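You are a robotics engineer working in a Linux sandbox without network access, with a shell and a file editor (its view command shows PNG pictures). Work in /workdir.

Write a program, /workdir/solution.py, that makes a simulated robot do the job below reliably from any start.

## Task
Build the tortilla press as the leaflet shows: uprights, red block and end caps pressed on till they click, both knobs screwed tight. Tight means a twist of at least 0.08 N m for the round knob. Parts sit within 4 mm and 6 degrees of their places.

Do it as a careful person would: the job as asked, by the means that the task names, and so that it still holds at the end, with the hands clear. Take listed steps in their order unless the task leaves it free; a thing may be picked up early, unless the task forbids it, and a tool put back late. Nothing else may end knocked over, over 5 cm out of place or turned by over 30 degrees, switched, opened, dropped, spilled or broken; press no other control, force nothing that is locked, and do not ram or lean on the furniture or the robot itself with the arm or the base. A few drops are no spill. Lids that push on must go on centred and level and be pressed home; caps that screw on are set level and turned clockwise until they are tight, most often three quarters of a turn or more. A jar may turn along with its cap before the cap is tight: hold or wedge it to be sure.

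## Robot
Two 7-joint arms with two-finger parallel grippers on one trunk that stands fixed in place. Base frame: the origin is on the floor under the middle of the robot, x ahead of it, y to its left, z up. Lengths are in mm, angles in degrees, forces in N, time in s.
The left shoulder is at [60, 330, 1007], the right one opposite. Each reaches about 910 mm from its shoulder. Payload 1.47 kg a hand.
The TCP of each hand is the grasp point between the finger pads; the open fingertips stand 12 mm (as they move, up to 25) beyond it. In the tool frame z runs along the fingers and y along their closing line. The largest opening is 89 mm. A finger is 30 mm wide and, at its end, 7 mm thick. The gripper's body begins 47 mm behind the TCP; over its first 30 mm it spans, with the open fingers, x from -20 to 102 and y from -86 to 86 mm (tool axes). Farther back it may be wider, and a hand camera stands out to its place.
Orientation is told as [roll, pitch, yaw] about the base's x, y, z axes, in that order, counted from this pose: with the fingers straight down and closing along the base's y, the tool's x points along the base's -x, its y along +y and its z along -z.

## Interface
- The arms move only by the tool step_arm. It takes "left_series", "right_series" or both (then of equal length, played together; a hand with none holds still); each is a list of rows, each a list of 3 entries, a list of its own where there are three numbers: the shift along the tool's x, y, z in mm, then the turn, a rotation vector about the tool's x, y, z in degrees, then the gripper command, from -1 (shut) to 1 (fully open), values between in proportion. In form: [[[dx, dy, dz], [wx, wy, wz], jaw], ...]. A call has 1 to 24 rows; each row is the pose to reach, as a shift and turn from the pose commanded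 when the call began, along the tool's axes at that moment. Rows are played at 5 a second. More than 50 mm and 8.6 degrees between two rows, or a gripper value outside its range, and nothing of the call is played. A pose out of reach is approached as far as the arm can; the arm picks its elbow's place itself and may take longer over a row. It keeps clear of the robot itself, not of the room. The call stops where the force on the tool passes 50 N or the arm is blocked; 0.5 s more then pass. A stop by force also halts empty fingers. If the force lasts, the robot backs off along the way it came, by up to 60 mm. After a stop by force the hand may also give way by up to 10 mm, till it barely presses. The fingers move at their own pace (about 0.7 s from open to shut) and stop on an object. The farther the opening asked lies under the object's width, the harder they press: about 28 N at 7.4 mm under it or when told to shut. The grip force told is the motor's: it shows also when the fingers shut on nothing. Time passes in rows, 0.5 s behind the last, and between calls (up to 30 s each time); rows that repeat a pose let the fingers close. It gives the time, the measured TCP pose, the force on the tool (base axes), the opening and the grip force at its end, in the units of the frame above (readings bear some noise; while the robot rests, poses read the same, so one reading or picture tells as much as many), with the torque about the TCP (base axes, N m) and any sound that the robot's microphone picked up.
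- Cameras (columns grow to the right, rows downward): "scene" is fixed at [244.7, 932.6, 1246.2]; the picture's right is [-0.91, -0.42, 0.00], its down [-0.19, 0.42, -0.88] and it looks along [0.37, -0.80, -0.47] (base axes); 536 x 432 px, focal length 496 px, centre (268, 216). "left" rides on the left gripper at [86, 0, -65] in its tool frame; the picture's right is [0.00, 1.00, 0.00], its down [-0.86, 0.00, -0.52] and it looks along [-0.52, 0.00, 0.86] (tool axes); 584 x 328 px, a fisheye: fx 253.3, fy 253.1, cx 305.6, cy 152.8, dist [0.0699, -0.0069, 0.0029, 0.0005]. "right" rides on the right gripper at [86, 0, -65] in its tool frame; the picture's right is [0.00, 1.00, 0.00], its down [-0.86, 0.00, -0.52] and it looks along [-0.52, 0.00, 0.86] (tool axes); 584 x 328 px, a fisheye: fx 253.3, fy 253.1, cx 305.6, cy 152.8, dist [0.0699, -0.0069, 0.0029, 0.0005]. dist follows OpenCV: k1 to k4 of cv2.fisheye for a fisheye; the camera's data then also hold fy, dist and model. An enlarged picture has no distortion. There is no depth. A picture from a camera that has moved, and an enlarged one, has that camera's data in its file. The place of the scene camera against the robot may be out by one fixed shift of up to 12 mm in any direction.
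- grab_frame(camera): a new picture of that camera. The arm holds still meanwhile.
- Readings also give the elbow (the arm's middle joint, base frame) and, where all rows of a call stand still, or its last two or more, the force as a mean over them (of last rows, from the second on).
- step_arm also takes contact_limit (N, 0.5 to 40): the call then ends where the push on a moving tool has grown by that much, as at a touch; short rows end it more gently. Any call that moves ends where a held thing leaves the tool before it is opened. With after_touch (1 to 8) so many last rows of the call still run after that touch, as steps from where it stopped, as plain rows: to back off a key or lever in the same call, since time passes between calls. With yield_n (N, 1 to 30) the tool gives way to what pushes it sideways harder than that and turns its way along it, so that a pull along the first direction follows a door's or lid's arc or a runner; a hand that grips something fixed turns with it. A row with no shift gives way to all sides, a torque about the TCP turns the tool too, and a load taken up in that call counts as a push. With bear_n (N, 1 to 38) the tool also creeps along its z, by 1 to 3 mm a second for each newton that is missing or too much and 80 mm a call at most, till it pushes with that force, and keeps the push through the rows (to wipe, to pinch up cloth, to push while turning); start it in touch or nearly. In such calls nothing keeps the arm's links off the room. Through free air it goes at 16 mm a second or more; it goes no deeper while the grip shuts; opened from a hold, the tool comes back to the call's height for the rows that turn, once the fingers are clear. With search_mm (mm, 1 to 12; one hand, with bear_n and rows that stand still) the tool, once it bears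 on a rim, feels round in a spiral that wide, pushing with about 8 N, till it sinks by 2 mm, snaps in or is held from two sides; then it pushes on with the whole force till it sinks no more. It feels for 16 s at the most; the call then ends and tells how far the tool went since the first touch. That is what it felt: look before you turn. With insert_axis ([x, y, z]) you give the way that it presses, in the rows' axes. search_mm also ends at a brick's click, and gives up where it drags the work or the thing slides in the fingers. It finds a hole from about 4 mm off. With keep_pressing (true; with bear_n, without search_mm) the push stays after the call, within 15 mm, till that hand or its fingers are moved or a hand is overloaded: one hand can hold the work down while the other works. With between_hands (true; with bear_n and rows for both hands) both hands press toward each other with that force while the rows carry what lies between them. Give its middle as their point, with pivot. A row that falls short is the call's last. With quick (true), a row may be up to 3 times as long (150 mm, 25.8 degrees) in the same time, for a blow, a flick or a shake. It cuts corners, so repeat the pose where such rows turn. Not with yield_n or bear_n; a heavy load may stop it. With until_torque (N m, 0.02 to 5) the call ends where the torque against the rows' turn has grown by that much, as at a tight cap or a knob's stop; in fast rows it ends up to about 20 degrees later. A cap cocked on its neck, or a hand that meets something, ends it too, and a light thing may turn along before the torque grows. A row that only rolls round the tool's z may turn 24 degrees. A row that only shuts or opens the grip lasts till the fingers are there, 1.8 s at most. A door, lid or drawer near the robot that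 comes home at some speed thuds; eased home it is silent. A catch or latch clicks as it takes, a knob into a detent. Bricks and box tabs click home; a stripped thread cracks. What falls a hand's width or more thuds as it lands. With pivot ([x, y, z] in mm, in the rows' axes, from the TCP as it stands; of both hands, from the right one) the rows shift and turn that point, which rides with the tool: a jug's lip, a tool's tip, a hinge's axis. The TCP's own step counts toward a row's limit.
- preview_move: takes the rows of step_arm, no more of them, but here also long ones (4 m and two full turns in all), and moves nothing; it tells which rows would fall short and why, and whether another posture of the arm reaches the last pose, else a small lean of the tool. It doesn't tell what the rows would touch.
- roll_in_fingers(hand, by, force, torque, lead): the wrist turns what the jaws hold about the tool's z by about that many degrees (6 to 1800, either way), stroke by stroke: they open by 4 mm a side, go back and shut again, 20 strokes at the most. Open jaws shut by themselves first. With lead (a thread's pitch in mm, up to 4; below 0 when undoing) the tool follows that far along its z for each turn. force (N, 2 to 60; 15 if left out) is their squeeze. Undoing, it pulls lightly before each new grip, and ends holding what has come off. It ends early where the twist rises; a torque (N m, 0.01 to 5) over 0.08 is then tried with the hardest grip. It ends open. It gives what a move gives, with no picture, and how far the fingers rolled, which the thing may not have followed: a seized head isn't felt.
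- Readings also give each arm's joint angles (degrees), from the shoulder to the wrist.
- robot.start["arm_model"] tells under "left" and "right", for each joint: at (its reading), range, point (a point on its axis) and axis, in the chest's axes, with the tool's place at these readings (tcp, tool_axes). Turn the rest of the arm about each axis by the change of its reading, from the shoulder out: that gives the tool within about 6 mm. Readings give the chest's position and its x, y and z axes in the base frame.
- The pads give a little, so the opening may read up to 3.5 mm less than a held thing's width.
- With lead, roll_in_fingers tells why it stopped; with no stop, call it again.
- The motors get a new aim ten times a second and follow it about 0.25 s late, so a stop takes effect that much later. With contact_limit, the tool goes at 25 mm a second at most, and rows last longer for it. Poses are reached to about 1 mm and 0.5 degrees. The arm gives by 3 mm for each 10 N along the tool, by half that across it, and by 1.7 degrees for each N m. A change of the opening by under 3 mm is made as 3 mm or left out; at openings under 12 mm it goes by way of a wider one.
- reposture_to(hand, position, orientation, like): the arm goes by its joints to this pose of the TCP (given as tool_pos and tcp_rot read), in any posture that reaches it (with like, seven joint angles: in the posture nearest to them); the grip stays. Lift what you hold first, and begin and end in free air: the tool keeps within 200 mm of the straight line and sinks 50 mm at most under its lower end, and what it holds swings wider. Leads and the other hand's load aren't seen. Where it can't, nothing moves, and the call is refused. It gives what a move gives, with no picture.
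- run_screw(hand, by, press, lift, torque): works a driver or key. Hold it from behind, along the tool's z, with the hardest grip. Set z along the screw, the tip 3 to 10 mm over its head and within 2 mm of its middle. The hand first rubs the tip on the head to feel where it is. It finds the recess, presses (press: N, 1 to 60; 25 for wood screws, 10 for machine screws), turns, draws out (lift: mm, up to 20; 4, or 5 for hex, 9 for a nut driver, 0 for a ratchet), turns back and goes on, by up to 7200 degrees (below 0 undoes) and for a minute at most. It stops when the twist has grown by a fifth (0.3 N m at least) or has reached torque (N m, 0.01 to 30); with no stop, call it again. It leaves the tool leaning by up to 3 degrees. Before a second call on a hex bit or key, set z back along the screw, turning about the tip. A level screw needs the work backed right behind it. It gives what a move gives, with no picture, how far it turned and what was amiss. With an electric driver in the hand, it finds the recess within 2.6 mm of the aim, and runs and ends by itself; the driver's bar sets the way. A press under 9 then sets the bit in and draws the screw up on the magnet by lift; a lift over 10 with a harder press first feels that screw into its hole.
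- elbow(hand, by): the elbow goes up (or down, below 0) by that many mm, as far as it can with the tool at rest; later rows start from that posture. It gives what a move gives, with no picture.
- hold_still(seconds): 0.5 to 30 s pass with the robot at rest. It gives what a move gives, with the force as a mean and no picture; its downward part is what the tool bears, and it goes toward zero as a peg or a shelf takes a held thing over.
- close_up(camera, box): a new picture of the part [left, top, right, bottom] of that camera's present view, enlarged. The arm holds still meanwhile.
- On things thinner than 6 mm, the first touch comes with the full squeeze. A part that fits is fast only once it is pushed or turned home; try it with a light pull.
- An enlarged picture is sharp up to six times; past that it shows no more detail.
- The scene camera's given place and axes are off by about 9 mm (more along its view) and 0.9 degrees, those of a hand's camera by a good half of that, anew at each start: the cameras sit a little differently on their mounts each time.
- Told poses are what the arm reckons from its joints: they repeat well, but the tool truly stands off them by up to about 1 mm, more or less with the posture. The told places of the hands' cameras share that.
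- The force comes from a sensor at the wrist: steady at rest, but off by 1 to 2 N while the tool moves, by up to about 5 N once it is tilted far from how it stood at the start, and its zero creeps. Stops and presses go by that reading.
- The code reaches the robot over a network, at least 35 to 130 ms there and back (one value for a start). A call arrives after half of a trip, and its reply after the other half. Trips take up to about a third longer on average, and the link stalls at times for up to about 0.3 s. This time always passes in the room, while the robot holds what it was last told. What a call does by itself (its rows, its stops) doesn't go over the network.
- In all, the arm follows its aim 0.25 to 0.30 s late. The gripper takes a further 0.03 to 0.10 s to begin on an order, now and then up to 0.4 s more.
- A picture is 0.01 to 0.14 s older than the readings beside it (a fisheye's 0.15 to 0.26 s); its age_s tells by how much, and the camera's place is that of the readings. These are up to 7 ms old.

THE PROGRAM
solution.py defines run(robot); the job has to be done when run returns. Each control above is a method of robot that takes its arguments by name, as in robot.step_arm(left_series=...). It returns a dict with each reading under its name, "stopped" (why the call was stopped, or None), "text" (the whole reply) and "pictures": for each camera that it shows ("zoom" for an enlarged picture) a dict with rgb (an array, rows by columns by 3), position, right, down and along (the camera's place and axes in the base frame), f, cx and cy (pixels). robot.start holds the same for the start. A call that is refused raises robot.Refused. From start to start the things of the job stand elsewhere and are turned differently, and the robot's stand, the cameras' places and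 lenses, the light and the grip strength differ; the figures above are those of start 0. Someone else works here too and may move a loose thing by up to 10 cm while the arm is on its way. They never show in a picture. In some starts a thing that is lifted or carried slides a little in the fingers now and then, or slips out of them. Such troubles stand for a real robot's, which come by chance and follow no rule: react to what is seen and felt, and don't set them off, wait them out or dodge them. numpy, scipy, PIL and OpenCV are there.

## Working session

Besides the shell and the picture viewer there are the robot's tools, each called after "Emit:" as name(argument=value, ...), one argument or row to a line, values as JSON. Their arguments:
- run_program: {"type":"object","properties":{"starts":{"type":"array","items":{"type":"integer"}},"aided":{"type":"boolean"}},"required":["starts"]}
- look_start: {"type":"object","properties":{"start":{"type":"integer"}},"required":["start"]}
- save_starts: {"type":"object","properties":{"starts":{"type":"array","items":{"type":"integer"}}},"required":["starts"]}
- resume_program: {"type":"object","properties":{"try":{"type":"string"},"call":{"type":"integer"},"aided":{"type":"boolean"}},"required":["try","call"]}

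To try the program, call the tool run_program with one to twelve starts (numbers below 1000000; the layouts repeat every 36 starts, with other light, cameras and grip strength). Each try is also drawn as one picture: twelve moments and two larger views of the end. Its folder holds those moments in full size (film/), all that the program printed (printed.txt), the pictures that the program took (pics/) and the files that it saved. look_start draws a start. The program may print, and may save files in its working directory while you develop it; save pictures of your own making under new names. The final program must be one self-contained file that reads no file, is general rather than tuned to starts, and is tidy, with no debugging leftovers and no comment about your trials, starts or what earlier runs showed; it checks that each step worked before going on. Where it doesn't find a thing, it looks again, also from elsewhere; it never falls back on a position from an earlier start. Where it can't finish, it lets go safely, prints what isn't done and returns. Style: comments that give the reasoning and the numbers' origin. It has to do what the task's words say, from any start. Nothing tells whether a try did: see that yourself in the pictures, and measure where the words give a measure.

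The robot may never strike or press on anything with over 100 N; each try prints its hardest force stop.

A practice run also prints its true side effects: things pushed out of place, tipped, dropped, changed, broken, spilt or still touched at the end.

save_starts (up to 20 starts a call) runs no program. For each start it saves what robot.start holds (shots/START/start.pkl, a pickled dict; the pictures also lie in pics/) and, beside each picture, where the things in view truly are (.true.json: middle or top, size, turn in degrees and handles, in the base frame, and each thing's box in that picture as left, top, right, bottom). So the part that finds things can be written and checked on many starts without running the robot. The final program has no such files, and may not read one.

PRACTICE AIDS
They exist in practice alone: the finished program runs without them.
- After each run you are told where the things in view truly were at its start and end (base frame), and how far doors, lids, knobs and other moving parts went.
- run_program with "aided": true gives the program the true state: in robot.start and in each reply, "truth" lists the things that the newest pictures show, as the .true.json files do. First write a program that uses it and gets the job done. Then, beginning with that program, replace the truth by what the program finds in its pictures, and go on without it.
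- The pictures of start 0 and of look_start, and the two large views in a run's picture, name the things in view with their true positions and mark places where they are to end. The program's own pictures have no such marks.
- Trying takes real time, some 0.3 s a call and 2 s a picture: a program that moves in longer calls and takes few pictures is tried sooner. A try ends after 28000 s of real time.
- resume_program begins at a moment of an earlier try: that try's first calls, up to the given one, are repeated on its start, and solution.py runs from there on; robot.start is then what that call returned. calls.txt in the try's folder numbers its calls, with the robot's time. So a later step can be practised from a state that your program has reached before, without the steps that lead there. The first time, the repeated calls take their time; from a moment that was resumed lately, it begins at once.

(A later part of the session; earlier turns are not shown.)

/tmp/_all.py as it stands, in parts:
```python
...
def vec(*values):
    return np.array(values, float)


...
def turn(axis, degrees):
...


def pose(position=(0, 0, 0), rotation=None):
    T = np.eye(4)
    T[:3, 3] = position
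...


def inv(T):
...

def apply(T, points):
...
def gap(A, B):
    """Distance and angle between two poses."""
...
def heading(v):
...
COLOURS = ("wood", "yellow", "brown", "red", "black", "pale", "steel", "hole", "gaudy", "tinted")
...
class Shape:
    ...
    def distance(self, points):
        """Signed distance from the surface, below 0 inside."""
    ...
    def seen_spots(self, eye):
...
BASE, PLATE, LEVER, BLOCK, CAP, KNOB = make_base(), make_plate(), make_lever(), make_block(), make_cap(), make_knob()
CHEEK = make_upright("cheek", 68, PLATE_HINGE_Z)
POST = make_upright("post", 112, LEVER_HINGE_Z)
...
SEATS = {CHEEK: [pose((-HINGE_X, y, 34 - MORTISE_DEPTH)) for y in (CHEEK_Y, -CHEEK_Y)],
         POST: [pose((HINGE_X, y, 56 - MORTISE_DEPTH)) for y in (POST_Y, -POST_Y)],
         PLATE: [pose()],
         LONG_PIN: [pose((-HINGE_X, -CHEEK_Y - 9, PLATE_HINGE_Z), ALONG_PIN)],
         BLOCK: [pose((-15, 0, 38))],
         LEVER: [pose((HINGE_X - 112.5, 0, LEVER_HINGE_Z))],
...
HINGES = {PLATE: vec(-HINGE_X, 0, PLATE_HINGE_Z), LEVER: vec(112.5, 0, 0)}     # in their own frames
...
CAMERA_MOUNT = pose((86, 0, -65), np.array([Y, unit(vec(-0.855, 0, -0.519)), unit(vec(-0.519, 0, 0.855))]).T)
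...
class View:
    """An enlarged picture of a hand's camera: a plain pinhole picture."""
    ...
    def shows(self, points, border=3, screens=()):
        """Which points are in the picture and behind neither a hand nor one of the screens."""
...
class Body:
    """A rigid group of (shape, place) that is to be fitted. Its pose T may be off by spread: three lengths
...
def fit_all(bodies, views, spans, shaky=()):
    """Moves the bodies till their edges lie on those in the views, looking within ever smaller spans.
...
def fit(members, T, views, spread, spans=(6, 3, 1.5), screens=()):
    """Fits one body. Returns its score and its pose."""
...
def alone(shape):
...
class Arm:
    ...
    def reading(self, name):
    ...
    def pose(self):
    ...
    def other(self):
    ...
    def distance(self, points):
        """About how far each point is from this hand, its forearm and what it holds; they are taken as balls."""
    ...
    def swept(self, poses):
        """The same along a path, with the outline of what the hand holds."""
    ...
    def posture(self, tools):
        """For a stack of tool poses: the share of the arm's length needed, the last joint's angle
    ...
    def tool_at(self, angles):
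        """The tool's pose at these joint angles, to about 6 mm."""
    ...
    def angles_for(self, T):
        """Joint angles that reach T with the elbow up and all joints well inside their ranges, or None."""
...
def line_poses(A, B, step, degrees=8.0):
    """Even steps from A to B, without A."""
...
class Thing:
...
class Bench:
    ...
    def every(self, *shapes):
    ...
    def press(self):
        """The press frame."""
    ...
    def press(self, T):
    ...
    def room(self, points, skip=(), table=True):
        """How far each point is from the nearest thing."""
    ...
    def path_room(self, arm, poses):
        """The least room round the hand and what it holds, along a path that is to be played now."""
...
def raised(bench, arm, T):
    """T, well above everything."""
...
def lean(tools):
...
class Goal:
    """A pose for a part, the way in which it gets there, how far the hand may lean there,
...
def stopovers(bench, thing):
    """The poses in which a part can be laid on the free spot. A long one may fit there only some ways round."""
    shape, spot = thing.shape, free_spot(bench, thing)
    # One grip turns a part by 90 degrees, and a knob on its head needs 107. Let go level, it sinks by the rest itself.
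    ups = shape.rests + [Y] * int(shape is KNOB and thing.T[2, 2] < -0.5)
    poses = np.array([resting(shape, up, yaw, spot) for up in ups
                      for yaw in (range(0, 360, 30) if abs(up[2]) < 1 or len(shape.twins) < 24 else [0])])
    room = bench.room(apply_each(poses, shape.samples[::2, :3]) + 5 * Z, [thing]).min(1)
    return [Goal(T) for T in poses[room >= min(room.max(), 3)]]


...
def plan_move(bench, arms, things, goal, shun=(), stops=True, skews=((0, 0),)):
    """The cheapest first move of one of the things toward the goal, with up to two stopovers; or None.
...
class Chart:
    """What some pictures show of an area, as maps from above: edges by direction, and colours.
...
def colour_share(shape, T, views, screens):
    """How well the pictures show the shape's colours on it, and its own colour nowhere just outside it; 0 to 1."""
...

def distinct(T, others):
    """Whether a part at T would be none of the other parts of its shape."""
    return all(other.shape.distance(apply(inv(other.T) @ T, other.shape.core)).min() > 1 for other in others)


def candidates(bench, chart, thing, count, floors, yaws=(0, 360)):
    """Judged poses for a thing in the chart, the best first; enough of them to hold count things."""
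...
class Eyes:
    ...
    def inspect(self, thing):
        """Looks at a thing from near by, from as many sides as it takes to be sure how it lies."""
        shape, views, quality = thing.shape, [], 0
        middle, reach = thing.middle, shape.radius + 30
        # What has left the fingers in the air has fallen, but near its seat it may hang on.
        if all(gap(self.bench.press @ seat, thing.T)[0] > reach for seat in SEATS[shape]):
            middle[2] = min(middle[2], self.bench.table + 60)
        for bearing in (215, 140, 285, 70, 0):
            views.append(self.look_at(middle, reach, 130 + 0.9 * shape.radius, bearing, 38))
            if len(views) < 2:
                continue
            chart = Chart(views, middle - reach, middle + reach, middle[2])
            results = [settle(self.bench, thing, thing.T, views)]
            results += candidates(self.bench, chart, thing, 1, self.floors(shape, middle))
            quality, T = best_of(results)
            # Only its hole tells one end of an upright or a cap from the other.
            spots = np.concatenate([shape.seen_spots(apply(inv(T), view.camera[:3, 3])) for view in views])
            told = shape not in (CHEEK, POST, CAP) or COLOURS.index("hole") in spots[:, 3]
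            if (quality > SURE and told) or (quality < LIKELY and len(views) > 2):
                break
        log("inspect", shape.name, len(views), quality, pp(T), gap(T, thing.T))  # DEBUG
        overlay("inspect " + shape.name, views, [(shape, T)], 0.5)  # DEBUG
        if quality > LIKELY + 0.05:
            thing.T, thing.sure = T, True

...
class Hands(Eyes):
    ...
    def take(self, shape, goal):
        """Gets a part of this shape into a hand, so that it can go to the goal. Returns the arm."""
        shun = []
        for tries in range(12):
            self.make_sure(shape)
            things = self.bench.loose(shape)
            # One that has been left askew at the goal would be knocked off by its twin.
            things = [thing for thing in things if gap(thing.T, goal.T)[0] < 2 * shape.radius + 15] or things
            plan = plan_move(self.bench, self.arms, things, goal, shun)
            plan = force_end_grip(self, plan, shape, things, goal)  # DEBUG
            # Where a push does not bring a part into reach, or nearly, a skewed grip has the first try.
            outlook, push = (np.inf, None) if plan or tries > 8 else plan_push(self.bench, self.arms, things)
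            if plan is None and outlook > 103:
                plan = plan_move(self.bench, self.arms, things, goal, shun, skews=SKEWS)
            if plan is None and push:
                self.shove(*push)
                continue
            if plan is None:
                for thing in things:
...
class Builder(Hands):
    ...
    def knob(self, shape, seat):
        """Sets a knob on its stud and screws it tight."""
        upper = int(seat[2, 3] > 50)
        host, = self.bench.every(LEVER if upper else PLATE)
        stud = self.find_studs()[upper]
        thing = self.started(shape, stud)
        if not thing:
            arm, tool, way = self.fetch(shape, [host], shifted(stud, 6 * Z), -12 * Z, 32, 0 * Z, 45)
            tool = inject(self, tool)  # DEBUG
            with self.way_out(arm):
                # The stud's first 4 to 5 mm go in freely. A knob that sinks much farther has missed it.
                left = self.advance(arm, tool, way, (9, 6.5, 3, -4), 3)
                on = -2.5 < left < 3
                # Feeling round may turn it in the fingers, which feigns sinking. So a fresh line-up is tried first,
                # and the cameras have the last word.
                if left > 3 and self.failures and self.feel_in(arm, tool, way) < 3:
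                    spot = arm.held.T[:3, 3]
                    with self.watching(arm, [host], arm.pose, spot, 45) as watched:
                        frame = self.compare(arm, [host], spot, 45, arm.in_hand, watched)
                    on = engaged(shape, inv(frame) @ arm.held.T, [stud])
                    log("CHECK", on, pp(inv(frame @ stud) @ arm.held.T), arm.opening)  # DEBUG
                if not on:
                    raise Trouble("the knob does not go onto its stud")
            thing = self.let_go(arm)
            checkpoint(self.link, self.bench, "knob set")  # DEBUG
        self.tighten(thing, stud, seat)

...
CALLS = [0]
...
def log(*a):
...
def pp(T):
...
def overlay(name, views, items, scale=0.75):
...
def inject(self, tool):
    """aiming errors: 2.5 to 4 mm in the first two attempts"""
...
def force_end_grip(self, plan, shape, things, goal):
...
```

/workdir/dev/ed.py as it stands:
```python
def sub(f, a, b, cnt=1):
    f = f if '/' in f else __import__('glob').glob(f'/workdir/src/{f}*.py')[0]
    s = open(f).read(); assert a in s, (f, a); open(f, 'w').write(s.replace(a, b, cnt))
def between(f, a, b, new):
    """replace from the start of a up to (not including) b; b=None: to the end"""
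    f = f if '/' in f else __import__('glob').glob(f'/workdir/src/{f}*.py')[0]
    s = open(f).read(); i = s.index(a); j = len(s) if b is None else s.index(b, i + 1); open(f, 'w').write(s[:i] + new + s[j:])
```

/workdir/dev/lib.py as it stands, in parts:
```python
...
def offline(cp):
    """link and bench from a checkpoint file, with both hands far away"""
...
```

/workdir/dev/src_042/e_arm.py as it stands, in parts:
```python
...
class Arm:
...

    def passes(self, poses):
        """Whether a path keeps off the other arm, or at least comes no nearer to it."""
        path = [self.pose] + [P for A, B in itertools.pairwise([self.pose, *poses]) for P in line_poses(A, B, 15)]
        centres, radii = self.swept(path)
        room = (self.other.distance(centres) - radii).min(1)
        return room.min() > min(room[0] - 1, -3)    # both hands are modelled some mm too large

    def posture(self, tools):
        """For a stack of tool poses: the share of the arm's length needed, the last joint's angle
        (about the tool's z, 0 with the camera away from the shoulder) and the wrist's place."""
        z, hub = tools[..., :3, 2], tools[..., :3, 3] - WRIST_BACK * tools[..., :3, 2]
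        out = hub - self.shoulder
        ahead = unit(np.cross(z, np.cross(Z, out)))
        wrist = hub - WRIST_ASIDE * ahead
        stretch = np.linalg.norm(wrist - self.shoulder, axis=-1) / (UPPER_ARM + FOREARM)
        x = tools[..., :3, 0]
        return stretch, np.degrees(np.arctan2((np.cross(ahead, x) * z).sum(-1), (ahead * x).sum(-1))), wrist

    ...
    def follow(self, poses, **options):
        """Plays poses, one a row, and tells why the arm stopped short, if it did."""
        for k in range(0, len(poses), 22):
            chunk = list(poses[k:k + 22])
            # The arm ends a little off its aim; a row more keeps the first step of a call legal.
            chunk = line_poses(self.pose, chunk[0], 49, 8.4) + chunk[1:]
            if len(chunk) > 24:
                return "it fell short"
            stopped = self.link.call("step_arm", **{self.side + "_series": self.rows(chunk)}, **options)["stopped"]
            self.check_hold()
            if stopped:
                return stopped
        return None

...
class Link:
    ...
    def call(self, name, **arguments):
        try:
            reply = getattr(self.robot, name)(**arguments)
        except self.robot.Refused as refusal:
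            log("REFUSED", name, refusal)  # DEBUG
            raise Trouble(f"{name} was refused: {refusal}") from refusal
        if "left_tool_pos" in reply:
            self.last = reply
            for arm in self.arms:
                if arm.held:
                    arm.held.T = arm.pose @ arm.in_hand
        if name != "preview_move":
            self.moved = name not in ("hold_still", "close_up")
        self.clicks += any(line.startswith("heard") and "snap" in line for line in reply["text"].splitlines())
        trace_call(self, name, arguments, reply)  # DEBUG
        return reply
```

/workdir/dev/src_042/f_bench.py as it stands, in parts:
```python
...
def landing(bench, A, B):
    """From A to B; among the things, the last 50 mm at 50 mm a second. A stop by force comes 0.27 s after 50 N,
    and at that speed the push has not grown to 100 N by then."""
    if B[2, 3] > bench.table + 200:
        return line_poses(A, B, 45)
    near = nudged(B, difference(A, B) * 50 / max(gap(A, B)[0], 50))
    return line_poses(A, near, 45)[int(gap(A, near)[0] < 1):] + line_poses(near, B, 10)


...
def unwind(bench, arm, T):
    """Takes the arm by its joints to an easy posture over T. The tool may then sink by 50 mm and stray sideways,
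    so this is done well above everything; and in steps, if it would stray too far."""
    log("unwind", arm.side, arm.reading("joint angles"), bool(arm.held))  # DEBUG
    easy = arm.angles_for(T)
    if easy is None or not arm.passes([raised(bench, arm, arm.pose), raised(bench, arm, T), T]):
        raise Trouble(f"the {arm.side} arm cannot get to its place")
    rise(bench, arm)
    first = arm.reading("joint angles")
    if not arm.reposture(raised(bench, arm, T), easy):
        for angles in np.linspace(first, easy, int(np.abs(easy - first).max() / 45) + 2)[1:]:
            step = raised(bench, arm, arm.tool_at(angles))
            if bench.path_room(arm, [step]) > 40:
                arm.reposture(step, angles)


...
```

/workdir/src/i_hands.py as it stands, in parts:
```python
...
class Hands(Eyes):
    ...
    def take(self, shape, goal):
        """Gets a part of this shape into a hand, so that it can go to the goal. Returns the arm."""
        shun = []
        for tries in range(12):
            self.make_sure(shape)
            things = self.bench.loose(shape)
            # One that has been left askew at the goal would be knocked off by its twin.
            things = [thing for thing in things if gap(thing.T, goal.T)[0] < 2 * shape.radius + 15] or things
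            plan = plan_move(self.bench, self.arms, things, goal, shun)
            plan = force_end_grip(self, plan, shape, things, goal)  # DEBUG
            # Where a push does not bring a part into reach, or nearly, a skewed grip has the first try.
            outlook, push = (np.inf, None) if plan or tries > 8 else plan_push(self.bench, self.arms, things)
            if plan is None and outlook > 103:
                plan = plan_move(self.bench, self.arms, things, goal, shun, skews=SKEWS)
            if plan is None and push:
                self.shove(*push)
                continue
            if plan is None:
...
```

```bash
cd /workdir; sed -n 1,110p src/d_vision.py
```

```text
# ----------------------------------------------------------------------------
# Pictures, and fitting a shape's edges to them
# ----------------------------------------------------------------------------
class View:
    """An enlarged picture of a hand's camera: a plain pinhole picture."""

    def __init__(self, picture, arm):
        self.arm, self.opening = arm, arm.opening  # DEBUG
        self.arm, self.tool = arm, arm.pose
        self.hands = [(hand_shape(arm.opening), arm.pose), (hand_shape(arm.other.opening, True), arm.other.pose)]
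        axes = np.array([picture["right"], picture["down"], picture["along"]], float).T
        self.camera = pose(picture["position"], Rotation.from_matrix(axes).as_matrix()) @ arm.mount_error
        self.told = self.camera @ inv(arm.mount_error)  # DEBUG
        self.focal, self.centre = picture["f"], vec(picture["cx"], picture["cy"]) - 0.5
        self.rgb = np.asarray(picture["rgb"])
        self.size = vec(*self.rgb.shape[1::-1])

    def project(self, points):
        q = apply(inv(self.camera), points)
        return q[..., :2] / np.maximum(q[..., 2:], 1) * self.focal + self.centre

    def shows(self, points, border=3, screens=()):
        """Which points are in the picture and behind neither a hand nor one of the screens."""
        uv, eye = self.project(points), self.camera[:3, 3]
        seen = ((uv > border) & (uv < self.size - 1 - border)).all(1)
        seen[seen] = in_sight(points[seen], eye, self.hands, 1.5) & in_sight(points[seen], eye, screens)
        return seen

    def blurred(self, sigma):
        return blur(self, round(2 * np.log2(sigma)))

    def colours(self):
        """How well each pixel matches each of COLOURS, 0 to 255. The camera's cast is taken out with the
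        white of the base's disc, and brightness is told against the wood in the picture. The hue, from
        red (0) to yellow (1), stays the same under the white sheen that glossy faces take on."""
        r, g, b = (self.blurred(1) / self.arm.white).transpose(2, 0, 1) + 1
        hue, vivid = (g - b) / np.maximum(r - b, 3), (r - b) / r
        wood = ramp(hue, 0.4, 0.47) * ramp(vivid, 0.12, 0.22)
        bright = r / (np.median(r[wood > 0.8]) if (wood > 0.8).mean() > 0.03 else 125)
        hole_width = 2 * int(0.04 * self.focal) + 1     # a 12 mm hole, from 150 mm or farther
        around = cv2.morphologyEx(r, cv2.MORPH_CLOSE, np.ones((hole_width, hole_width), np.uint8))
        pale = ramp(vivid, 0.22, 0.12) * ramp(bright, 0.42, 0.6)
        maps = {"wood": wood * ramp(vivid, 0.56, 0.46) * ramp(bright, 0.6, 0.85),
                "yellow": ramp(hue, 0.54, 0.59) * ramp(vivid, 0.33, 0.42),
                "brown": ramp(hue, 0.47, 0.41) * ramp(bright, 0.95, 0.75) * ramp(vivid, 0.02, 0.12)
                         * np.maximum(ramp(hue, 0.12, 0.2), ramp(vivid, 0.5, 0.35)),
                "red": ramp(hue, 0.24, 0.16) * ramp(vivid, 0.25, 0.42) * ramp(bright, 0.3, 0.5),
                "black": ramp(vivid, 0.25, 0.14) * ramp(bright, 0.6, 0.42),
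                "pale": pale, "steel": ramp(vivid, 0.26, 0.14),
                "hole": ramp(r / around, 0.8, 0.55), "gaudy": ramp(vivid, 0.6, 0.68), "tinted": wood}
        return (255 * np.dstack([maps[name] for name in COLOURS])).astype(np.uint8)


@functools.lru_cache(12)     # a fit takes three degrees of blur, from up to four pictures
def blur(view, level):
    return cv2.GaussianBlur(view.rgb.astype(np.float32), (0, 0), 2 ** (level / 2))


def in_sight(points, eye, screens, grow=-0.3):
    """Which points have none of the screens, each a shape and its pose, between them and the eye."""
    seen = np.ones(len(points), bool)
    for shape, T in screens:
        back = inv(T)
        seen[seen] = ~shape.hides(apply(back, points[seen]), apply(back, eye), grow)
    return seen


def ramp(x, nought, one):
    return np.clip((x - nought) / (one - nought), 0, 1)


def sample(image, uv):
    uv = np.clip(uv, -1e4, 1e4).astype(np.float32)
    return cv2.remap(image, uv[..., 0], uv[..., 1], cv2.INTER_LINEAR, borderMode=cv2.BORDER_REPLICATE)


def contrast(slope):
    """The strength of a relative change of colour. Shadows change only the brightness, so hue counts more."""
    bright = slope.mean(-1, keepdims=True)
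    return np.sqrt(bright[..., 0] ** 2 + 4 * ((slope - bright) ** 2).sum(-1))


class Body:
    """A rigid group of (shape, place) that is to be fitted. Its pose T may be off by spread: three lengths
    and three angles, along and about the given axes. screens: what may stand before it.
    views: pictures of its own, in place of the common ones."""

    def __init__(self, members, T, spread, screens=(), axes=AXES, views=()):
        self.members, self.start, self.T, self.screens, self.views = members, T, T, list(screens), views
        both = block_diag(axes, axes)
        self.prior = both @ np.diag(1 / np.square(spread)) @ both.T
        self.score = 0.0    # the share of its visible edges that were found, 0 to 1

    def edges(self, eye):
        """What an eye sees of its edges, in its own frame: points, directions, weights, kinds and second normals."""
        placed, columns = [(shape, self.T @ place) for shape, place in self.members], []
        for k, (shape, place) in enumerate(self.members):
            points, along, weight, kind, inward = shape.edges(apply(inv(placed[k][1]), eye))
            seen = in_sight(apply(placed[k][1], points), eye, self.screens + placed[:k] + placed[k + 1:])
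            R = place[:3, :3].T
            columns.append([c[seen] for c in (apply(place, points), along @ R, weight, kind, inward @ R)])
        return [np.concatenate(c) for c in zip(*columns)]

    def spots(self, eye):
        """What an eye sees of its coloured spots, in its own frame: points, colours and weights."""
        placed, rows = [(shape, self.T @ place) for shape, place in self.members], []
        for k, (shape, place) in enumerate(self.members):
```

```bash
cd /workdir; cat > /tmp/u1.py <<'E'
exec(open('/workdir/dev/lib.py').read())
import json
F='/workdir/runs/043_start800732'
files = sorted(glob.glob(F + '/pics/*zoom*.png'), key=lambda f: int(os.path.basename(f).split('_')[0]))
for f in files[-60:]:
    j=json.load(open(f[:-4]+'.json')); j = j.get('camera', j) if isinstance(j.get('camera'), dict) else j
    p,a=np.array(j['position']),np.array(j['along']); print(os.path.basename(f), p.round(), (p+a*(755-p[2])/a[2]).round(), round(j['f']))
E
python3 /tmp/u1.py | tail -40; cat dev/sheet.py
```

```text
1673_zoom.png [ 464.  294. 1090.] [366. 295. 755.] 370
1677_zoom.png [ 684.  294. 1091.] [587. 293. 755.] 373
1681_zoom.png [ 464.  523. 1091.] [367. 523. 755.] 373
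1685_zoom.png [ 684.  524. 1090.] [586. 524. 755.] 370
1690_zoom.png [ 465. -366. 1091.] [ 367. -366.  755.] 377
1694_zoom.png [ 684. -366. 1091.] [ 587. -365.  755.] 377
1698_zoom.png [ 464. -595. 1091.] [ 365. -595.  755.] 376
1702_zoom.png [ 683. -598. 1092.] [ 587. -598.  755.] 378
1707_zoom.png [ 465. -563.  967.] [ 620. -407.  755.] 436
1711_zoom.png [ 465. -349.  967.] [ 620. -506.  755.] 438
1717_zoom.png [ 413.  -14. 1026.] [576. -14. 755.] 493
1722_zoom.png [ 465. -146. 1090.] [ 364. -147.  755.] 375
1726_zoom.png [ 684. -146. 1092.] [ 588. -146.  755.] 379
1730_zoom.png [ 465.   75. 1092.] [368.  75. 755.] 380
1734_zoom.png [ 684.   73. 1090.] [676.  72. 755.] 409
1740_zoom.png [ 464.  294. 1089.] [366. 295. 755.] 370
1744_zoom.png [ 684.  294. 1091.] [586. 294. 755.] 370
1748_zoom.png [ 464.  523. 1090.] [367. 524. 755.] 370
1752_zoom.png [ 684.  524. 1090.] [587. 525. 755.] 370
1756_zoom.png [ 465. -367. 1091.] [ 366. -365.  755.] 377
1760_zoom.png [ 684. -366. 1091.] [ 587. -365.  755.] 377
1764_zoom.png [ 465. -597. 1091.] [ 367. -596.  755.] 377
1768_zoom.png [ 683. -596. 1091.] [ 586. -597.  755.] 377
1774_zoom.png [ 465. -563.  968.] [ 621. -406.  755.] 438
1778_zoom.png [ 465. -348.  968.] [ 621. -506.  755.] 436
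1784_zoom.png [ 414.  -13. 1026.] [577. -14. 755.] 493
1789_zoom.png [ 464. -146. 1091.] [ 366. -145.  755.] 378
1793_zoom.png [ 684. -147. 1091.] [ 586. -145.  755.] 377
1797_zoom.png [ 465.   74. 1090.] [367.  75. 755.] 375
1801_zoom.png [ 685.   74. 1092.] [678.  73. 755.] 412
1807_zoom.png [ 464.  294. 1091.] [366. 294. 755.] 373
1811_zoom.png [ 684.  293. 1089.] [587. 293. 755.] 370
1815_zoom.png [ 464.  525. 1090.] [366. 525. 755.] 371
1819_zoom.png [ 684.  524. 1090.] [586. 524. 755.] 370
1823_zoom.png [ 464. -366. 1091.] [ 367. -365.  755.] 377
1827_zoom.png [ 684. -366. 1090.] [ 586. -365.  755.] 375
1831_zoom.png [ 466. -598. 1092.] [ 368. -597.  755.] 379
1835_zoom.png [ 684. -595. 1092.] [ 587. -596.  755.] 379
1840_zoom.png [ 465. -564.  967.] [ 620. -409.  755.] 438
1844_zoom.png [ 465. -349.  967.] [ 621. -504.  755.] 436
"""sheet.py RUN START size n1 n2 ...: contact sheet of close-ups -> /tmp/sheet.png"""
import sys
from PIL import Image, ImageDraw
S=int(sys.argv[3]); ns=sys.argv[4:]; C=min(len(ns),1800//S); W=Image.new('RGB',(C*S,-(-len(ns)//C)*S))
for k,n in enumerate(ns):
    im=Image.open(f'/workdir/runs/{sys.argv[1]}_start{sys.argv[2]}/pics/{int(n):03d}_zoom.png').resize((S,S),Image.LANCZOS); ImageDraw.Draw(im).text((4,4),n,fill=(0,255,255))
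    W.paste(im,(S*(k%C),S*(k//C)))
W.save('/tmp/sheet.png')
```

```bash
cd /workdir; python3 dev/sheet.py 043 800732 584 1840 1844
cat > /tmp/u2.py <<'E'
exec(open('/workdir/dev/lib.py').read())
os.chdir('/tmp')
import json
F='/workdir/runs/043_start800732'
link,bench=offline(glob.glob('/workdir/runs/038_start20/cp_*the_block.json')[0])
class A: pass
def view(n):
    f=f'{F}/pics/{n}_zoom.png'; j=json.load(open(f[:-4]+'.json')); j = j.get('camera', j) if isinstance(j.get('camera'), dict) else j
    a=A(); told = pose(j['position'], Rotation.from_matrix(np.array([j['right'], j['down'], j['along']]).T).as_matrix())
    a.side, a.mount_error, a.pose, a.opening, a.held, a.white = 'right', np.eye(4), told @ inv(CAMERA_MOUNT), 88., None, np.float32([1.07, 1.02, 0.91])
    a.other = A(); a.other.opening, a.other.pose = 88, pose((0, 0, 3000))
    return View(dict(j, rgb=cv2.imread(f)[..., ::-1].copy()), a)
V=[view(1840),view(1844)]
b=Bench(); b.table=740.; b.things=bench.every(BASE)
lever=Thing(LEVER,None)
mid=vec(620,-457,755); chart=Chart(V,mid-170,mid+170,755)
q,T=candidates(b,chart,lever,1,740+vec(0,5,10))[0]; print(q,pp(T))
body=Body(alone(LEVER),T,(10,10,10,3,3,3)); 
print(fit_all([body],V,(8,5,2.5,1.5),[(V,(5,5,8,1,1,1))]), body.score); T=body.T
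for name,R in (('I',np.eye(3)),('X',turn(X,180)),('Y',turn(Y,180)),('Z',turn(Z,180))):
    P=T@pose(rotation=R); e,Q=fit(alone(LEVER),P,V,(5,5,4,8,8,6),(6,3,1.5))
    print(name,'%.3f'%(0.7*e+0.3*colour_share(LEVER,Q,V,[])),'%.3f'%e,pp(Q))
for name,R in (('X90',turn(X,90)),('X-90',turn(X,-90))):
    P=T@pose(rotation=R); e,Q=fit(alone(LEVER),P,V,(5,5,4,8,8,6),(6,3,1.5))
    print(name,'%.3f'%(0.7*e+0.3*colour_share(LEVER,Q,V,[])),'%.3f'%e,pp(Q))
overlay('/tmp/ov.png',V,[(LEVER,T)],1)
E
python3 /tmp/u2.py | tail -14
```

```text
[array([[ 9.99982446e-01,  5.82405391e-03, -1.09027646e-03,
         1.60688748e+00],
       [-5.82135456e-03,  9.99980023e-01,  2.46285404e-03,
        -2.17185934e+00],
       [ 1.10459847e-03, -2.45646392e-03,  9.99996373e-01,
        -5.02654998e+00],
       [ 0.00000000e+00,  0.00000000e+00,  0.00000000e+00,
         1.00000000e+00]])] 0.8444734727454468
I 0.817 0.841 [552.7 -511.4 764.1][93 -3.7 70.6]
X 0.708 0.810 [552.7 -511.4 764.1][-87 -3.7 70.6]
Y 0.574 0.724 [552.7 -511.4 764.1][86.9 3.7 -109.3]
Z 0.643 0.755 [552.7 -511.3 764.1][-93 3.7 -109.4]
X90 0.612 0.661 [552.9 -511.4 763.8][174.5 -3.5 70.5]
X-90 0.531 0.636 [552.8 -511.5 763.8][-5.4 -3.5 70.5]
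```

View /tmp/ov.png

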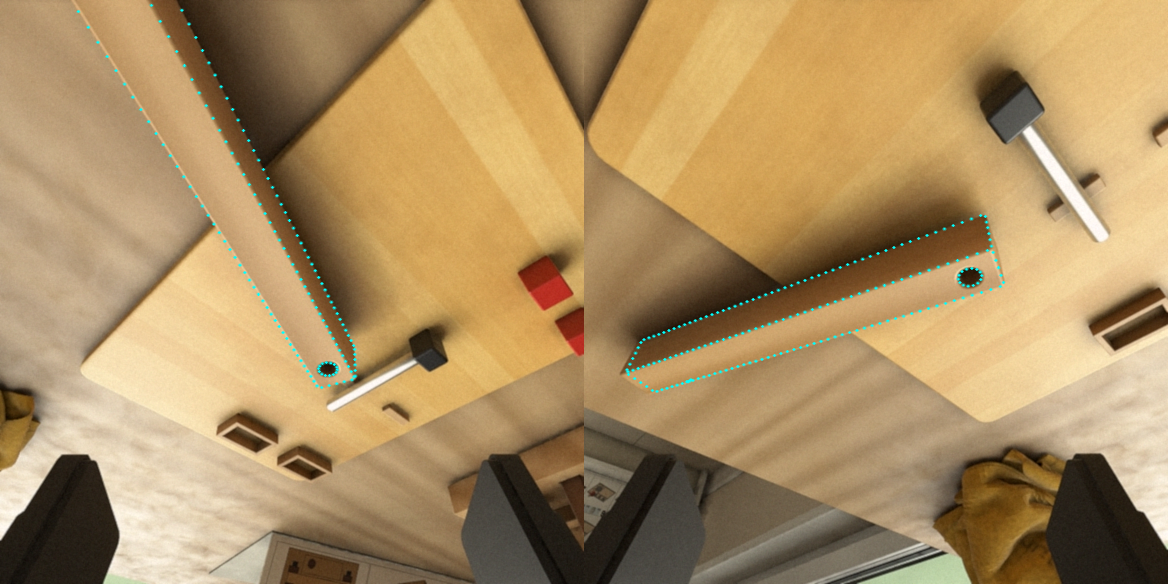

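```bash
cd /workdir; cp -r src dev/src_043; cat > /tmp/e.py <<'E'
exec(open('/workdir/dev/ed.py').read())
sub('g','''    ups = shape.rests + [Y] * int(shape is KNOB and thing.T[2, 2] < -0.5)
''','''    ups = shape.rests + [Y] * int(shape is KNOB and thing.T[2, 2] < -0.5)
    if shape is LEVER and thing.T[2, 2] < 0.5:
        # On its side it needs 90, with a finger under it. So it is let go on an edge, where it balances at 49 degrees.
        ups = [turn(X, roll) @ Z for roll in (-38, 38)]
''')
sub('i','''            # Only its hole tells one end of an upright or a cap from the other.
            spots = np.concatenate([shape.seen_spots(apply(inv(T), view.camera[:3, 3])) for view in views])
            told = shape not in (CHEEK, POST, CAP) or COLOURS.index("hole") in spots[:, 3]
''','''            told = any(telling(view, shape, T) for view in views)
''')
sub('h','''def distinct(T, others):''','''def telling(view, shape, T):
    """Whether a picture shows which way round a part lies. Only its hole tells one end of an upright or a cap
    from the other, and only its stud the lever's top from its underside."""
    spots = shape.seen_spots(apply(inv(T), view.camera[:3, 3]))
    marks = spots[spots[:, 3] == COLOURS.index("steel" if shape is LEVER else "hole"), :3]
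    return shape not in (CHEEK, POST, CAP, LEVER) or view.shows(apply(T, marks)).any()


def distinct(T, others):''')
sub('i','''            plan = force_end_grip(self, plan, shape, things, goal)  # DEBUG
''','')
sub('k','''            tool = inject(self, tool)  # DEBUG
''','')
E
python3 /tmp/e.py; cat > /tmp/u3.py <<'E'
exec(open('/workdir/dev/lib.py').read())
os.chdir('/tmp')
link,bench=offline(glob.glob('/workdir/runs/038_start20/cp_*the_block.json')[0])
lever,=bench.every(LEVER); print(pp(lever.T)); T0=lever.T
goal=Goal(bench.press@SEATS[LEVER][0],-39*Z,16,HINGES[LEVER])
for x,y,z,yaw,roll in ((553,-511,764,70,90),(553,-511,764,70,-90),(*T0[:2,3],765,heading(T0[:3,0]),90),(*T0[:2,3],765,heading(T0[:3,0]),-90),(560,-200,755,0,90),(560,330,765,100,90),(700,-250,755,20,-90)):
    lever.T=pose((x,y,z),turn(Z,yaw)@turn(X,roll)); t=time.time()
    p=plan_move(bench,link.arms,[lever],goal)
    print(x,y,yaw,roll,'room',round(bench.room(apply(lever.T,LEVER.corners),[lever]).min()),'->',p and (p.arm.side,round(p.cost,1),p.width,pp(lever.T@p.tool),round(float(lean(lever.T@p.tool))),p.goal is goal or pp(p.goal.T),round(float(lean(p.goal.T@inv(p.in_hand))))),round(time.time()-t))
E
python3 /tmp/u3.py; cat >> /tmp/u2.py <<'E'
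for R in (np.eye(3),turn(X,180)): print([telling(v,LEVER,T@pose(rotation=R)) for v in V], telling(V[0],PLATE,T))
E
python3 /tmp/u2.py | tail -2
```

```text
[551 -502.3 763.6][0.1 0.4 49]
553 -511 70 90 room -1 -> ('right', np.float64(10.6), np.int64(26), '[553 -511 794.8][-180 0 -110]', 0, '[519 -434 769.6][38 0 150]', 52) 3
553 -511 70 -90 room -1 -> ('right', np.float64(10.6), np.int64(26), '[553 -511 794.8][180 0 -110]', 0, '[520.7 -427.7 769.6][-38 0 180]', 52) 2
550.9645834230881 -502.32540166773106 49.02620738268775 90 room -1 -> ('right', np.float64(10.6), np.int64(26), '[551 -502.3 795.8][-180 0 -131]', 0, '[519 -434 769.6][38 0 150]', 52) 2
550.9645834230881 -502.32540166773106 49.02620738268775 -90 room -1 -> ('right', np.float64(10.6), np.int64(26), '[551 -502.3 795.8][180 0 -131]', 0, '[520.7 -427.7 769.6][-38 0 180]', 52) 3
560 -200 0 90 room 0 -> ('right', np.float64(12.9), np.int64(26), '[532 -200 784.8][180 -15 0]', 15, '[520.7 -434.5 769.6][38 0 180]', 54) 3
560 330 100 90 room -1 -> ('left', np.float64(11.2), np.int64(26), '[560 330 795.8][180 0 100]', 0, '[589.1 334.2 770.4][38 0 0]', 52) 2
700 -250 20 -90 room 0 -> ('right', np.float64(11.6), np.int64(26), '[681.2 -256.8 785.8][-180 0 20]', 0, '[519 -434 769.6][-38 0 -30]', 52) 3
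[np.False_, np.False_] True
[np.False_, np.True_] True
```

```bash
cd /workdir; grep -h "passed its limit" runs/0[34]*/calls_log.txt | cut -c1-420 | tail -4; echo; grep -ho "stopped[^|]*" runs/042_*/calls_log.txt | sed 's/[0-9.]\+/N/g' | sort | uniq -c | sort -rn | head -12; for n in 3 12 16 10 15 22 20; do python3 dev/truth.py $n | grep -i "press base"; done; sed -n 60,125p src/b_shape.py | head -5; grep -n "def hand_balls" -A28 src/c_parts.py
```

```text
#974 t=1526.5 step_arm {'right_series': 4, 'contact_limit': 4} r p=[674.5, -135.5, 863.2] r=[0.0, -0.4, 179.6] F=[2.1, 0.2, 0.4] M=[-0.03, 0.32, 0.0] o=20.0 g=27.4 q=[-12, 50, 47, 75, -36, 71, 36] || stops so far: 1, the hardest at 54 N | stopped in row 3 (left hand): the force on the tool passed its limit at 54 N (the readings are from after the stop); the commanded pose is now the measured one
#1098 t=1651.1 roll_in_fingers {'hand': 'left', 'by': 42, 'torque': 0.15, 'lead': 1} l p=[522.1, -69.1, 842.0] r=[-0.1, 0.4, 175.2] F=[-0.7, 3.0, -2.5] M=[-0.05, -0.05, 0.01] o=28.5 g=27.2 q=[35, 34, 7, 91, -5, 55, 39] || stops so far: 1, the hardest at 50 N | stopped: the force on the tool passed its limit at 50 N (the readings are from after the stop); the commanded pose is now the measured one | fingers rolled: 8.
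#481 t=784.2 reposture_to {'hand': 'left', 'position': [516.91, 82.7, 979.88], 'orientation': [0.09, -0.05, 96.22], 'like': [28.25, 15.44, 0.17, 113.37, -0.04, 51.31, -55.34]} l p=[489.2, 88.4, 835.3] r=[21.1, -36.0, -22.5] F=[-4.0, 0.1, 2.8] M=[-0.07, -0.39, -0.08] o=0.0 g=23.0 q=[122, 62, -75, 138, 78, 19, 157] || stops so far: 1, the hardest at 50 N | stopped (left hand): the force on the tool passed its limit at 
#1151 t=1834.0 roll_in_fingers {'hand': 'left', 'by': 48, 'torque': 0.15, 'lead': 1} l p=[488.6, -58.4, 838.7] r=[0.2, -0.1, 177.3] F=[-2.4, -0.1, 0.5] M=[-0.06, -0.17, -0.01] o=28.5 g=27.4 q=[36, 29, 8, 100, -4, 51, 42] || stops so far: 1, the hardest at 50 N | stopped: the force on the tool passed its limit at 50 N (the readings are from after the stop); the commanded pose is now the measured one | fingers rolled: 

     88 stopped in row N (left hand): the force on the tool changed by as much as was asked; the commanded pose now lies on the row's line, as far along as the tool got
     70 stopped in row N (right hand): the force on the tool changed by as much as was asked; the commanded pose now lies on the row's line, as far along as the tool got
     44 stopped: the twist at the wrist rose to the torque asked for
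      9 stopped in row N (left hand): it sank and bears again, or is held from two sides; the commanded pose is now the measured one
      2 stopped in row N (right hand): the held thing left the tool; the commanded pose is now the measured one
      1 stopped in row N (right hand): it sank and bears again, or is held from two sides; the commanded pose is now the measured one
            for side in (-1, 1):
                self.samples.append(np.r_[x, y, z, side * Z, np.zeros(6), radius, weight, kind])
        for share, a in itertools.product((0.3, 0.7), range(0, 360, 45)) if colour else ():
            out = turn(Z, a) @ X
            self.spot(colour, vec(x, y, z0 + share * (z1 - z0)) + radius * out, out)
235:def hand_balls(opening):
236-    """The hand as balls: x, y, z, radius, and the share of a safety margin that each needs.
237-    The pads are known best and have to come closest."""
238-    half, tip = opening / 2, tip_reach(opening)
239-    corner_y, corner_z = knuckle(opening)
240-    finger = [(x, half + 3.5, tip - z, 3.5, 0) for x in (-11.5, -4, 4, 11.5) for z in (3.5, 11, 19, 27, 36)]
241-    finger += [(0, half + 6.5, tip - z, 6.5, 0.1) for z in (13, 22, 31, 40)]
242-    finger += [(x, half + y, tip - z, 7.5, 0.2) for x in (-6, 6) for y, z in ((12, 46), (21, 53), (29, 60))]
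243-    finger += [(0, corner_y - 8, corner_z - 2, 9, 0.4),
244-               (0, (corner_y + half + 21) / 2, (corner_z + tip - 62) / 2, 9, 0.4)]
245-    balls = finger + [(x, -y, z, r, share) for x, y, z, r, share in finger]
246-    balls += [(x, y, -59, 13, 0.4) for x in (-8, 15) for y in (-40, -20, 0, 20, 40)]
247-    balls += [(0, y, z, r, 1) for y in (-25, 0, 25) for z, r in ((-85, 30), (-120, 36))]
248-    balls += [(-43, 0, z, 20, 1) for z in (-112, -138)]
249-    balls += [(90, 0, -72, 21, 0.6), (68, 0, -94, 11, 1), (50, 0, -108, 11, 1)]
250-    balls += [(0, 0, z, 43, 1) for z in (-160, -195, -230, -260)]
251-    return np.array(balls)
```

```bash
cd /workdir; head -3 runs/043_start130/calls.txt; python3 - <<'E'
import re
L=[l.split() for l in open('/workdir/runs/043_start130/calls.txt')]
print(L[5], len(L))
for k,l in enumerate(L):
    if 'reposture_to' in ' '.join(l): print(' / '.join(' '.join(x) for x in L[k-2:k+4]))
E
grep -h "reposture_to" runs/04[12]*/calls_log.txt | wc -l; cat runs/043_start130/printed.txt; ls runs/043_start130/film
```

```text
1 0.1 s close_up
2 2.2 s close_up
3 3.1 s preview_move
['6', '10.2', 's', 'step_arm'] 1264
83 126.1 s preview_move / 84 127.4 s step_arm / 85 132.9 s reposture_to / 86 133.0 s preview_move / 87 134.8 s step_arm / 88 135.8 s hold_still
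99 151.4 s close_up / 100 161.1 s step_arm / 101 164.5 s reposture_to / 102 164.5 s preview_move / 103 166.7 s step_arm / 104 167.8 s hold_still
107 168.1 s preview_move / 108 169.6 s step_arm / 109 175.2 s reposture_to / 110 175.2 s preview_move / 111 177.4 s step_arm / 112 178.4 s hold_still
115 181.2 s preview_move / 116 182.6 s step_arm / 117 188.0 s reposture_to / 118 188.1 s preview_move / 119 190.3 s step_arm / 120 191.3 s hold_still
137 213.9 s preview_move / 138 216.1 s step_arm / 139 222.6 s reposture_to / 140 222.6 s preview_move / 141 224.6 s step_arm / 142 225.6 s hold_still
145 231.4 s preview_move / 146 232.9 s step_arm / 147 238.9 s reposture_to / 148 239.0 s preview_move / 149 241.0 s step_arm / 150 242.0 s hold_still
153 242.5 s preview_move / 154 244.1 s step_arm / 155 249.9 s reposture_to / 156 250.0 s preview_move / 157 252.1 s step_arm / 158 253.2 s hold_still
170 274.7 s preview_move / 171 276.0 s step_arm / 172 280.8 s reposture_to / 173 280.9 s preview_move / 174 282.8 s step_arm / 175 283.9 s hold_still
187 301.4 s preview_move / 188 302.8 s step_arm / 189 308.5 s reposture_to / 190 308.5 s preview_move / 191 310.7 s step_arm / 192 311.8 s hold_still
195 316.0 s preview_move / 196 317.8 s step_arm / 197 322.3 s reposture_to / 198 322.6 s preview_move / 199 326.0 s step_arm / 200 327.1 s hold_still
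220 361.7 s preview_move / 221 363.2 s step_arm / 222 368.9 s reposture_to / 223 369.0 s preview_move / 224 371.4 s step_arm / 225 372.4 s hold_still
249 411.6 s close_up / 250 417.9 s step_arm / 251 421.5 s reposture_to / 252 421.6 s preview_move / 253 422.3 s step_arm / 254 423.9 s step_arm
253 422.3 s step_arm / 254 423.9 s step_arm / 255 427.4 s reposture_to / 256 427.5 s preview_move / 257 429.9 s step_arm / 258 430.9 s hold_still
310 509.9 s preview_move / 311 511.5 s step_arm / 312 516.4 s reposture_to / 313 516.5 s preview_move / 314 518.5 s step_arm / 315 521.8 s step_arm
420 668.1 s close_up / 421 670.0 s step_arm / 422 674.3 s reposture_to / 423 674.4 s preview_move / 424 675.1 s step_arm / 425 676.3 s step_arm
463 743.7 s preview_move / 464 745.5 s step_arm / 465 749.5 s reposture_to / 466 749.6 s preview_move / 467 751.8 s step_arm / 468 754.4 s step_arm
577 906.0 s preview_move / 578 907.6 s step_arm / 579 913.3 s reposture_to / 580 913.4 s preview_move / 581 914.2 s step_arm / 582 915.2 s hold_still
610 946.8 s preview_move / 611 947.9 s step_arm / 612 951.9 s reposture_to / 613 951.9 s preview_move / 614 952.9 s step_arm / 615 953.9 s hold_still
657 1018.5 s preview_move / 658 1020.1 s step_arm / 659 1024.4 s reposture_to / 660 1024.4 s preview_move / 661 1026.4 s step_arm / 662 1026.5 s preview_move
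681 1054.1 s close_up / 682 1056.2 s step_arm / 683 1059.2 s reposture_to / 684 1059.2 s preview_move / 685 1060.8 s step_arm / 686 1061.0 s preview_move
753 1150.0 s preview_move / 754 1151.0 s step_arm / 755 1156.1 s reposture_to / 756 1156.2 s preview_move / 757 1158.1 s step_arm / 758 1159.2 s hold_still
833 1258.0 s close_up / 834 1259.2 s step_arm / 835 1261.9 s reposture_to / 836 1261.9 s preview_move / 837 1262.7 s step_arm / 838 1263.9 s step_arm
877 1324.1 s step_arm / 878 1326.2 s step_arm / 879 1329.9 s reposture_to / 880 1330.0 s preview_move / 881 1331.5 s step_arm / 882 1331.6 s preview_move
908 1363.1 s step_arm / 909 1364.3 s step_arm / 910 1367.0 s reposture_to / 911 1367.1 s preview_move / 912 1367.8 s step_arm / 913 1367.9 s preview_move
914 1368.0 s preview_move / 915 1369.3 s step_arm / 916 1373.2 s reposture_to / 917 1373.3 s preview_move / 918 1374.0 s step_arm / 919 1375.1 s hold_still
951 1418.6 s preview_move / 952 1420.2 s step_arm / 953 1425.8 s reposture_to / 954 1425.9 s preview_move / 955 1427.8 s step_arm / 956 1427.9 s preview_move
1218 2171.3 s preview_move / 1219 2172.9 s step_arm / 1220 2178.3 s reposture_to / 1221 2178.4 s preview_move / 1222 2179.2 s step_arm / 1223 2180.2 s hold_still
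1250 2235.9 s preview_move / 1251 2237.4 s step_arm / 1252 2242.8 s reposture_to / 1253 2242.9 s preview_move / 1254 2243.7 s step_arm / 1255 2244.7 s hold_still
833
The press is built.
00_0s.png
01_50s.png
02_133s.png
03_223s.png
04_352s.png
05_547s.png
06_766s.png
07_997s.png
08_1230s.png
09_1514s.png
10_1871s.png
11_2259s.png
```

```bash
cd /workdir; cat > /tmp/e.py <<'E'
exec(open('/workdir/dev/ed.py').read())
between('e','    def passes(self, poses):','    def posture(self','''    def apart(self, poses):
        """How far the hand and what it holds are from the other arm, at each of these poses."""
        centres, radii = self.swept(poses)
        return (self.other.distance(centres) - radii).min(1)

    def passes(self, poses):
        """Whether a path keeps off the other arm, or at least comes no nearer to it."""
        path = [self.pose] + [P for A, B in itertools.pairwise([self.pose, *poses]) for P in line_poses(A, B, 15)]
        room = self.apart(path)
        return room.min() > min(room[0] - 1, -3)    # both hands are modelled some mm too large

    def paced(self, poses):
        """The same path, slowed down where it passes the other arm. A stop by force comes 0.27 s after 50 N,
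        and at 50 mm a second the push has not grown to 100 N by then."""
        path = [self.pose, *poses]
        room = self.apart(path)
        if room.min() < 30 and gap(path[0], path[-1])[0] > 30: log("  paced", self.side, "after call", CALLS[0], room[0], room.min(), room[-1])  # DEBUG
        return [P for k, (A, B) in enumerate(itertools.pairwise(path))
                for P in (line_poses(A, B, 11, 3) if room[k:k + 2].min() < 30 else [B])]

''')
sub('e','''        for k in range(0, len(poses), 22):
''','''        poses = self.paced(poses)
        for k in range(0, len(poses), 22):
''')
sub('e','''        if name != "preview_move":
''','''        if "passed its limit" in (reply.get("stopped") or ""):
            print(f"Warning, at {self.last['t']:.0f} s: {name} was stopped by force")
        if name != "preview_move":
''')
sub('f','''    """From A to B; among the things, the last 50 mm at 50 mm a second. A stop by force comes 0.27 s after 50 N,
    and at that speed the push has not grown to 100 N by then."""
''','''    """From A to B; among the things, the last 50 mm at 50 mm a second, at which a knock stays under 100 N."""
''')
sub('f','''    first = arm.reading("joint angles")
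''','''    first = arm.reading("joint angles")
    _p = [arm.tool_at(a) for a in np.linspace(first, arm.angles_for(raised(bench, arm, T)) if arm.angles_for(raised(bench, arm, T)) is not None else easy, 15)]; log("  swing after call", CALLS[0], "z", arm.pose[2, 3], min(P[2, 3] for P in _p), "other", arm.apart(_p).min(), "room", bench.path_room(arm, _p))  # DEBUG
''')
sub('i','''            plan = plan_move(self.bench, self.arms, things, goal, shun)
''','''            if topple(self, shape): continue  # DEBUG
            plan = plan_move(self.bench, self.arms, things, goal, shun)
''')
E
python3 /tmp/e.py; cat dev/truth.py | head -30; for n in 3 12 16 10 15 22 20; do python3 dev/truth.py $n | grep -i "base"; done; grep -h "^calibrate left" runs/036_start1[26]/log.txt runs/035_start3/log.txt
```

```text
import json,sys
def truth(s):
    th={}
    for c in ['scene','left','right']:
        for t in json.load(open(f'/workdir/shots/{s}/pics/000_{c}.true.json'))['things']:
            th[(t['name'],tuple(t['centre']))]=t
    return [t for k,t in sorted(th.items())]
if __name__=='__main__':
    for s in map(int,sys.argv[1:]):
        print(s, '; '.join(f"{t['name'].replace('press ','').replace('short cheek','chk').replace('tall ','').replace('round ','').replace('pressure ','')} {int(t['centre'][0])},{int(t['centre'][1])},{int(t['centre'][2])} y{int(t['yaw'])} t{t['tilt']} top{int(t['foot_top_z'][1])}" for t in truth(s) if t['name'] not in('cork rest','press plate board','press lever board','short pin','red end cap')))
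3 long pin 599,-197,760 y-90 t90 top770; base 578,80,757 y-6 t0 top774; lever 510,-434,766 y142 t5 top792; plate 610,499,769 y35 t5 top799; block 670,294,769 y-2 t0 top786; knob 470,322,766 y114 t0 top782; knob 635,346,766 y12 t0 top782; chk 411,355,757 y-4 t91 top774; chk 414,483,756 y-4 t91 top773; post 654,-132,749 y-78 t90 top758; post 738,-310,759 y-61 t90 top768
12 long pin 587,-246,760 y-89 t90 top770; base 606,17,757 y-177 t0 top774; lever 551,-462,768 y89 t4 top796; plate 665,443,769 y172 t0 top788; block 680,248,769 y0 t0 top786; knob 452,247,766 y-46 t0 top782; knob 498,318,766 y170 t0 top782; chk 416,381,756 y0 t90 top771; chk 542,246,759 y-112 t90 top768; post 668,-305,759 y-171 t90 top768; post 818,-300,749 y-17 t90 top758
16 long pin 603,-202,760 y-93 t90 top770; base 608,51,757 y83 t0 top774; lever 481,-415,768 y-75 t4 top796; plate 666,428,769 y-4 t0 top788; block 565,295,766 y176 t0 top783; knob 513,375,766 y37 t0 top782; knob 516,459,766 y-99 t0 top782; chk 418,449,757 y-18 t95 top774; chk 469,505,759 y-103 t90 top768; post 783,-331,756 y56 t96 top771; post 805,-216,755 y64 t95 top769
10 long pin 549,-247,760 y-90 t90 top770; base 556,14,757 y-50 t0 top774; lever 518,-454,768 y-120 t0 top787; plate 602,362,769 y1 t0 top788; block 652,246,769 y1 t0 top786; knob 404,379,766 y-47 t0 top782; knob 408,265,766 y9 t0 top782; chk 435,457,757 y-109 t96 top774; chk 599,474,755 y73 t86 top769; post 579,-199,755 y82 t88 top770; post 732,-330,756 y138 t95 top771
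15 long pin 644,-195,760 y-89 t90 top770; base 668,83,757 y6 t0 top774; lever 710,-425,767 y59 t4 top794; plate 682,415,769 y0 t0 top788; block 650,291,766 y-170 t0 top783; knob 535,503,766 y-12 t0 top782; knob 854,352,756 y-90 t180 top772; chk 467,465,757 y-25 t97 top774; chk 480,331,759 y-167 t90 top768; post 670,-141,755 y82 t88 top769; post 841,-270,755 y-76 t84 top770
22 long pin 590,-350,760 y-87 t90 top770; base 576,-122,757 y162 t0 top774; lever 528,-568,768 y-68 t4 top796; plate 626,318,769 y-158 t0 top788; block 761,165,756 y-157 t0 top773; knob 439,141,766 y174 t0 top782; knob 564,156,766 y-161 t0 top782; chk 433,198,759 y-175 t90 top768; chk 462,364,757 y108 t95 top773; post 736,-471,759 y-77 t90 top768; post 793,-423,755 y49 t94 top769
20 long pin 597,-299,760 y-90 t90 top770; base 574,-27,757 y88 t0 top774; lever 551,-500,768 y50 t0 top787; plate 603,409,769 y12 t6 top797; block 680,198,769 y0 t0 top786; knob 501,269,766 y-103 t0 top782; knob 684,281,766 y-14 t0 top782; chk 417,282,756 y-1 t90 top772; chk 453,431,754 y-63 t85 top769; post 713,-225,749 y-109 t90 top758; post 791,-332,749 y19 t90 top758
calibrate left [606.1 16.9 774.3][0 0 -177] 0.93 (0.12 4.38 3.40 0.12 0.01 -0.26)
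calibrate left [608.7 51.4 774.5][0 0 83.5] 0.89 (-4.85 -2.42 4.40 -0.02 0.09 0.05)
calibrate left [577.4 79.7 774.2][0 0 -5.8] 0.92 (-0.95 -0.53 -15.01 -0.16 0.11 -0.25)
```

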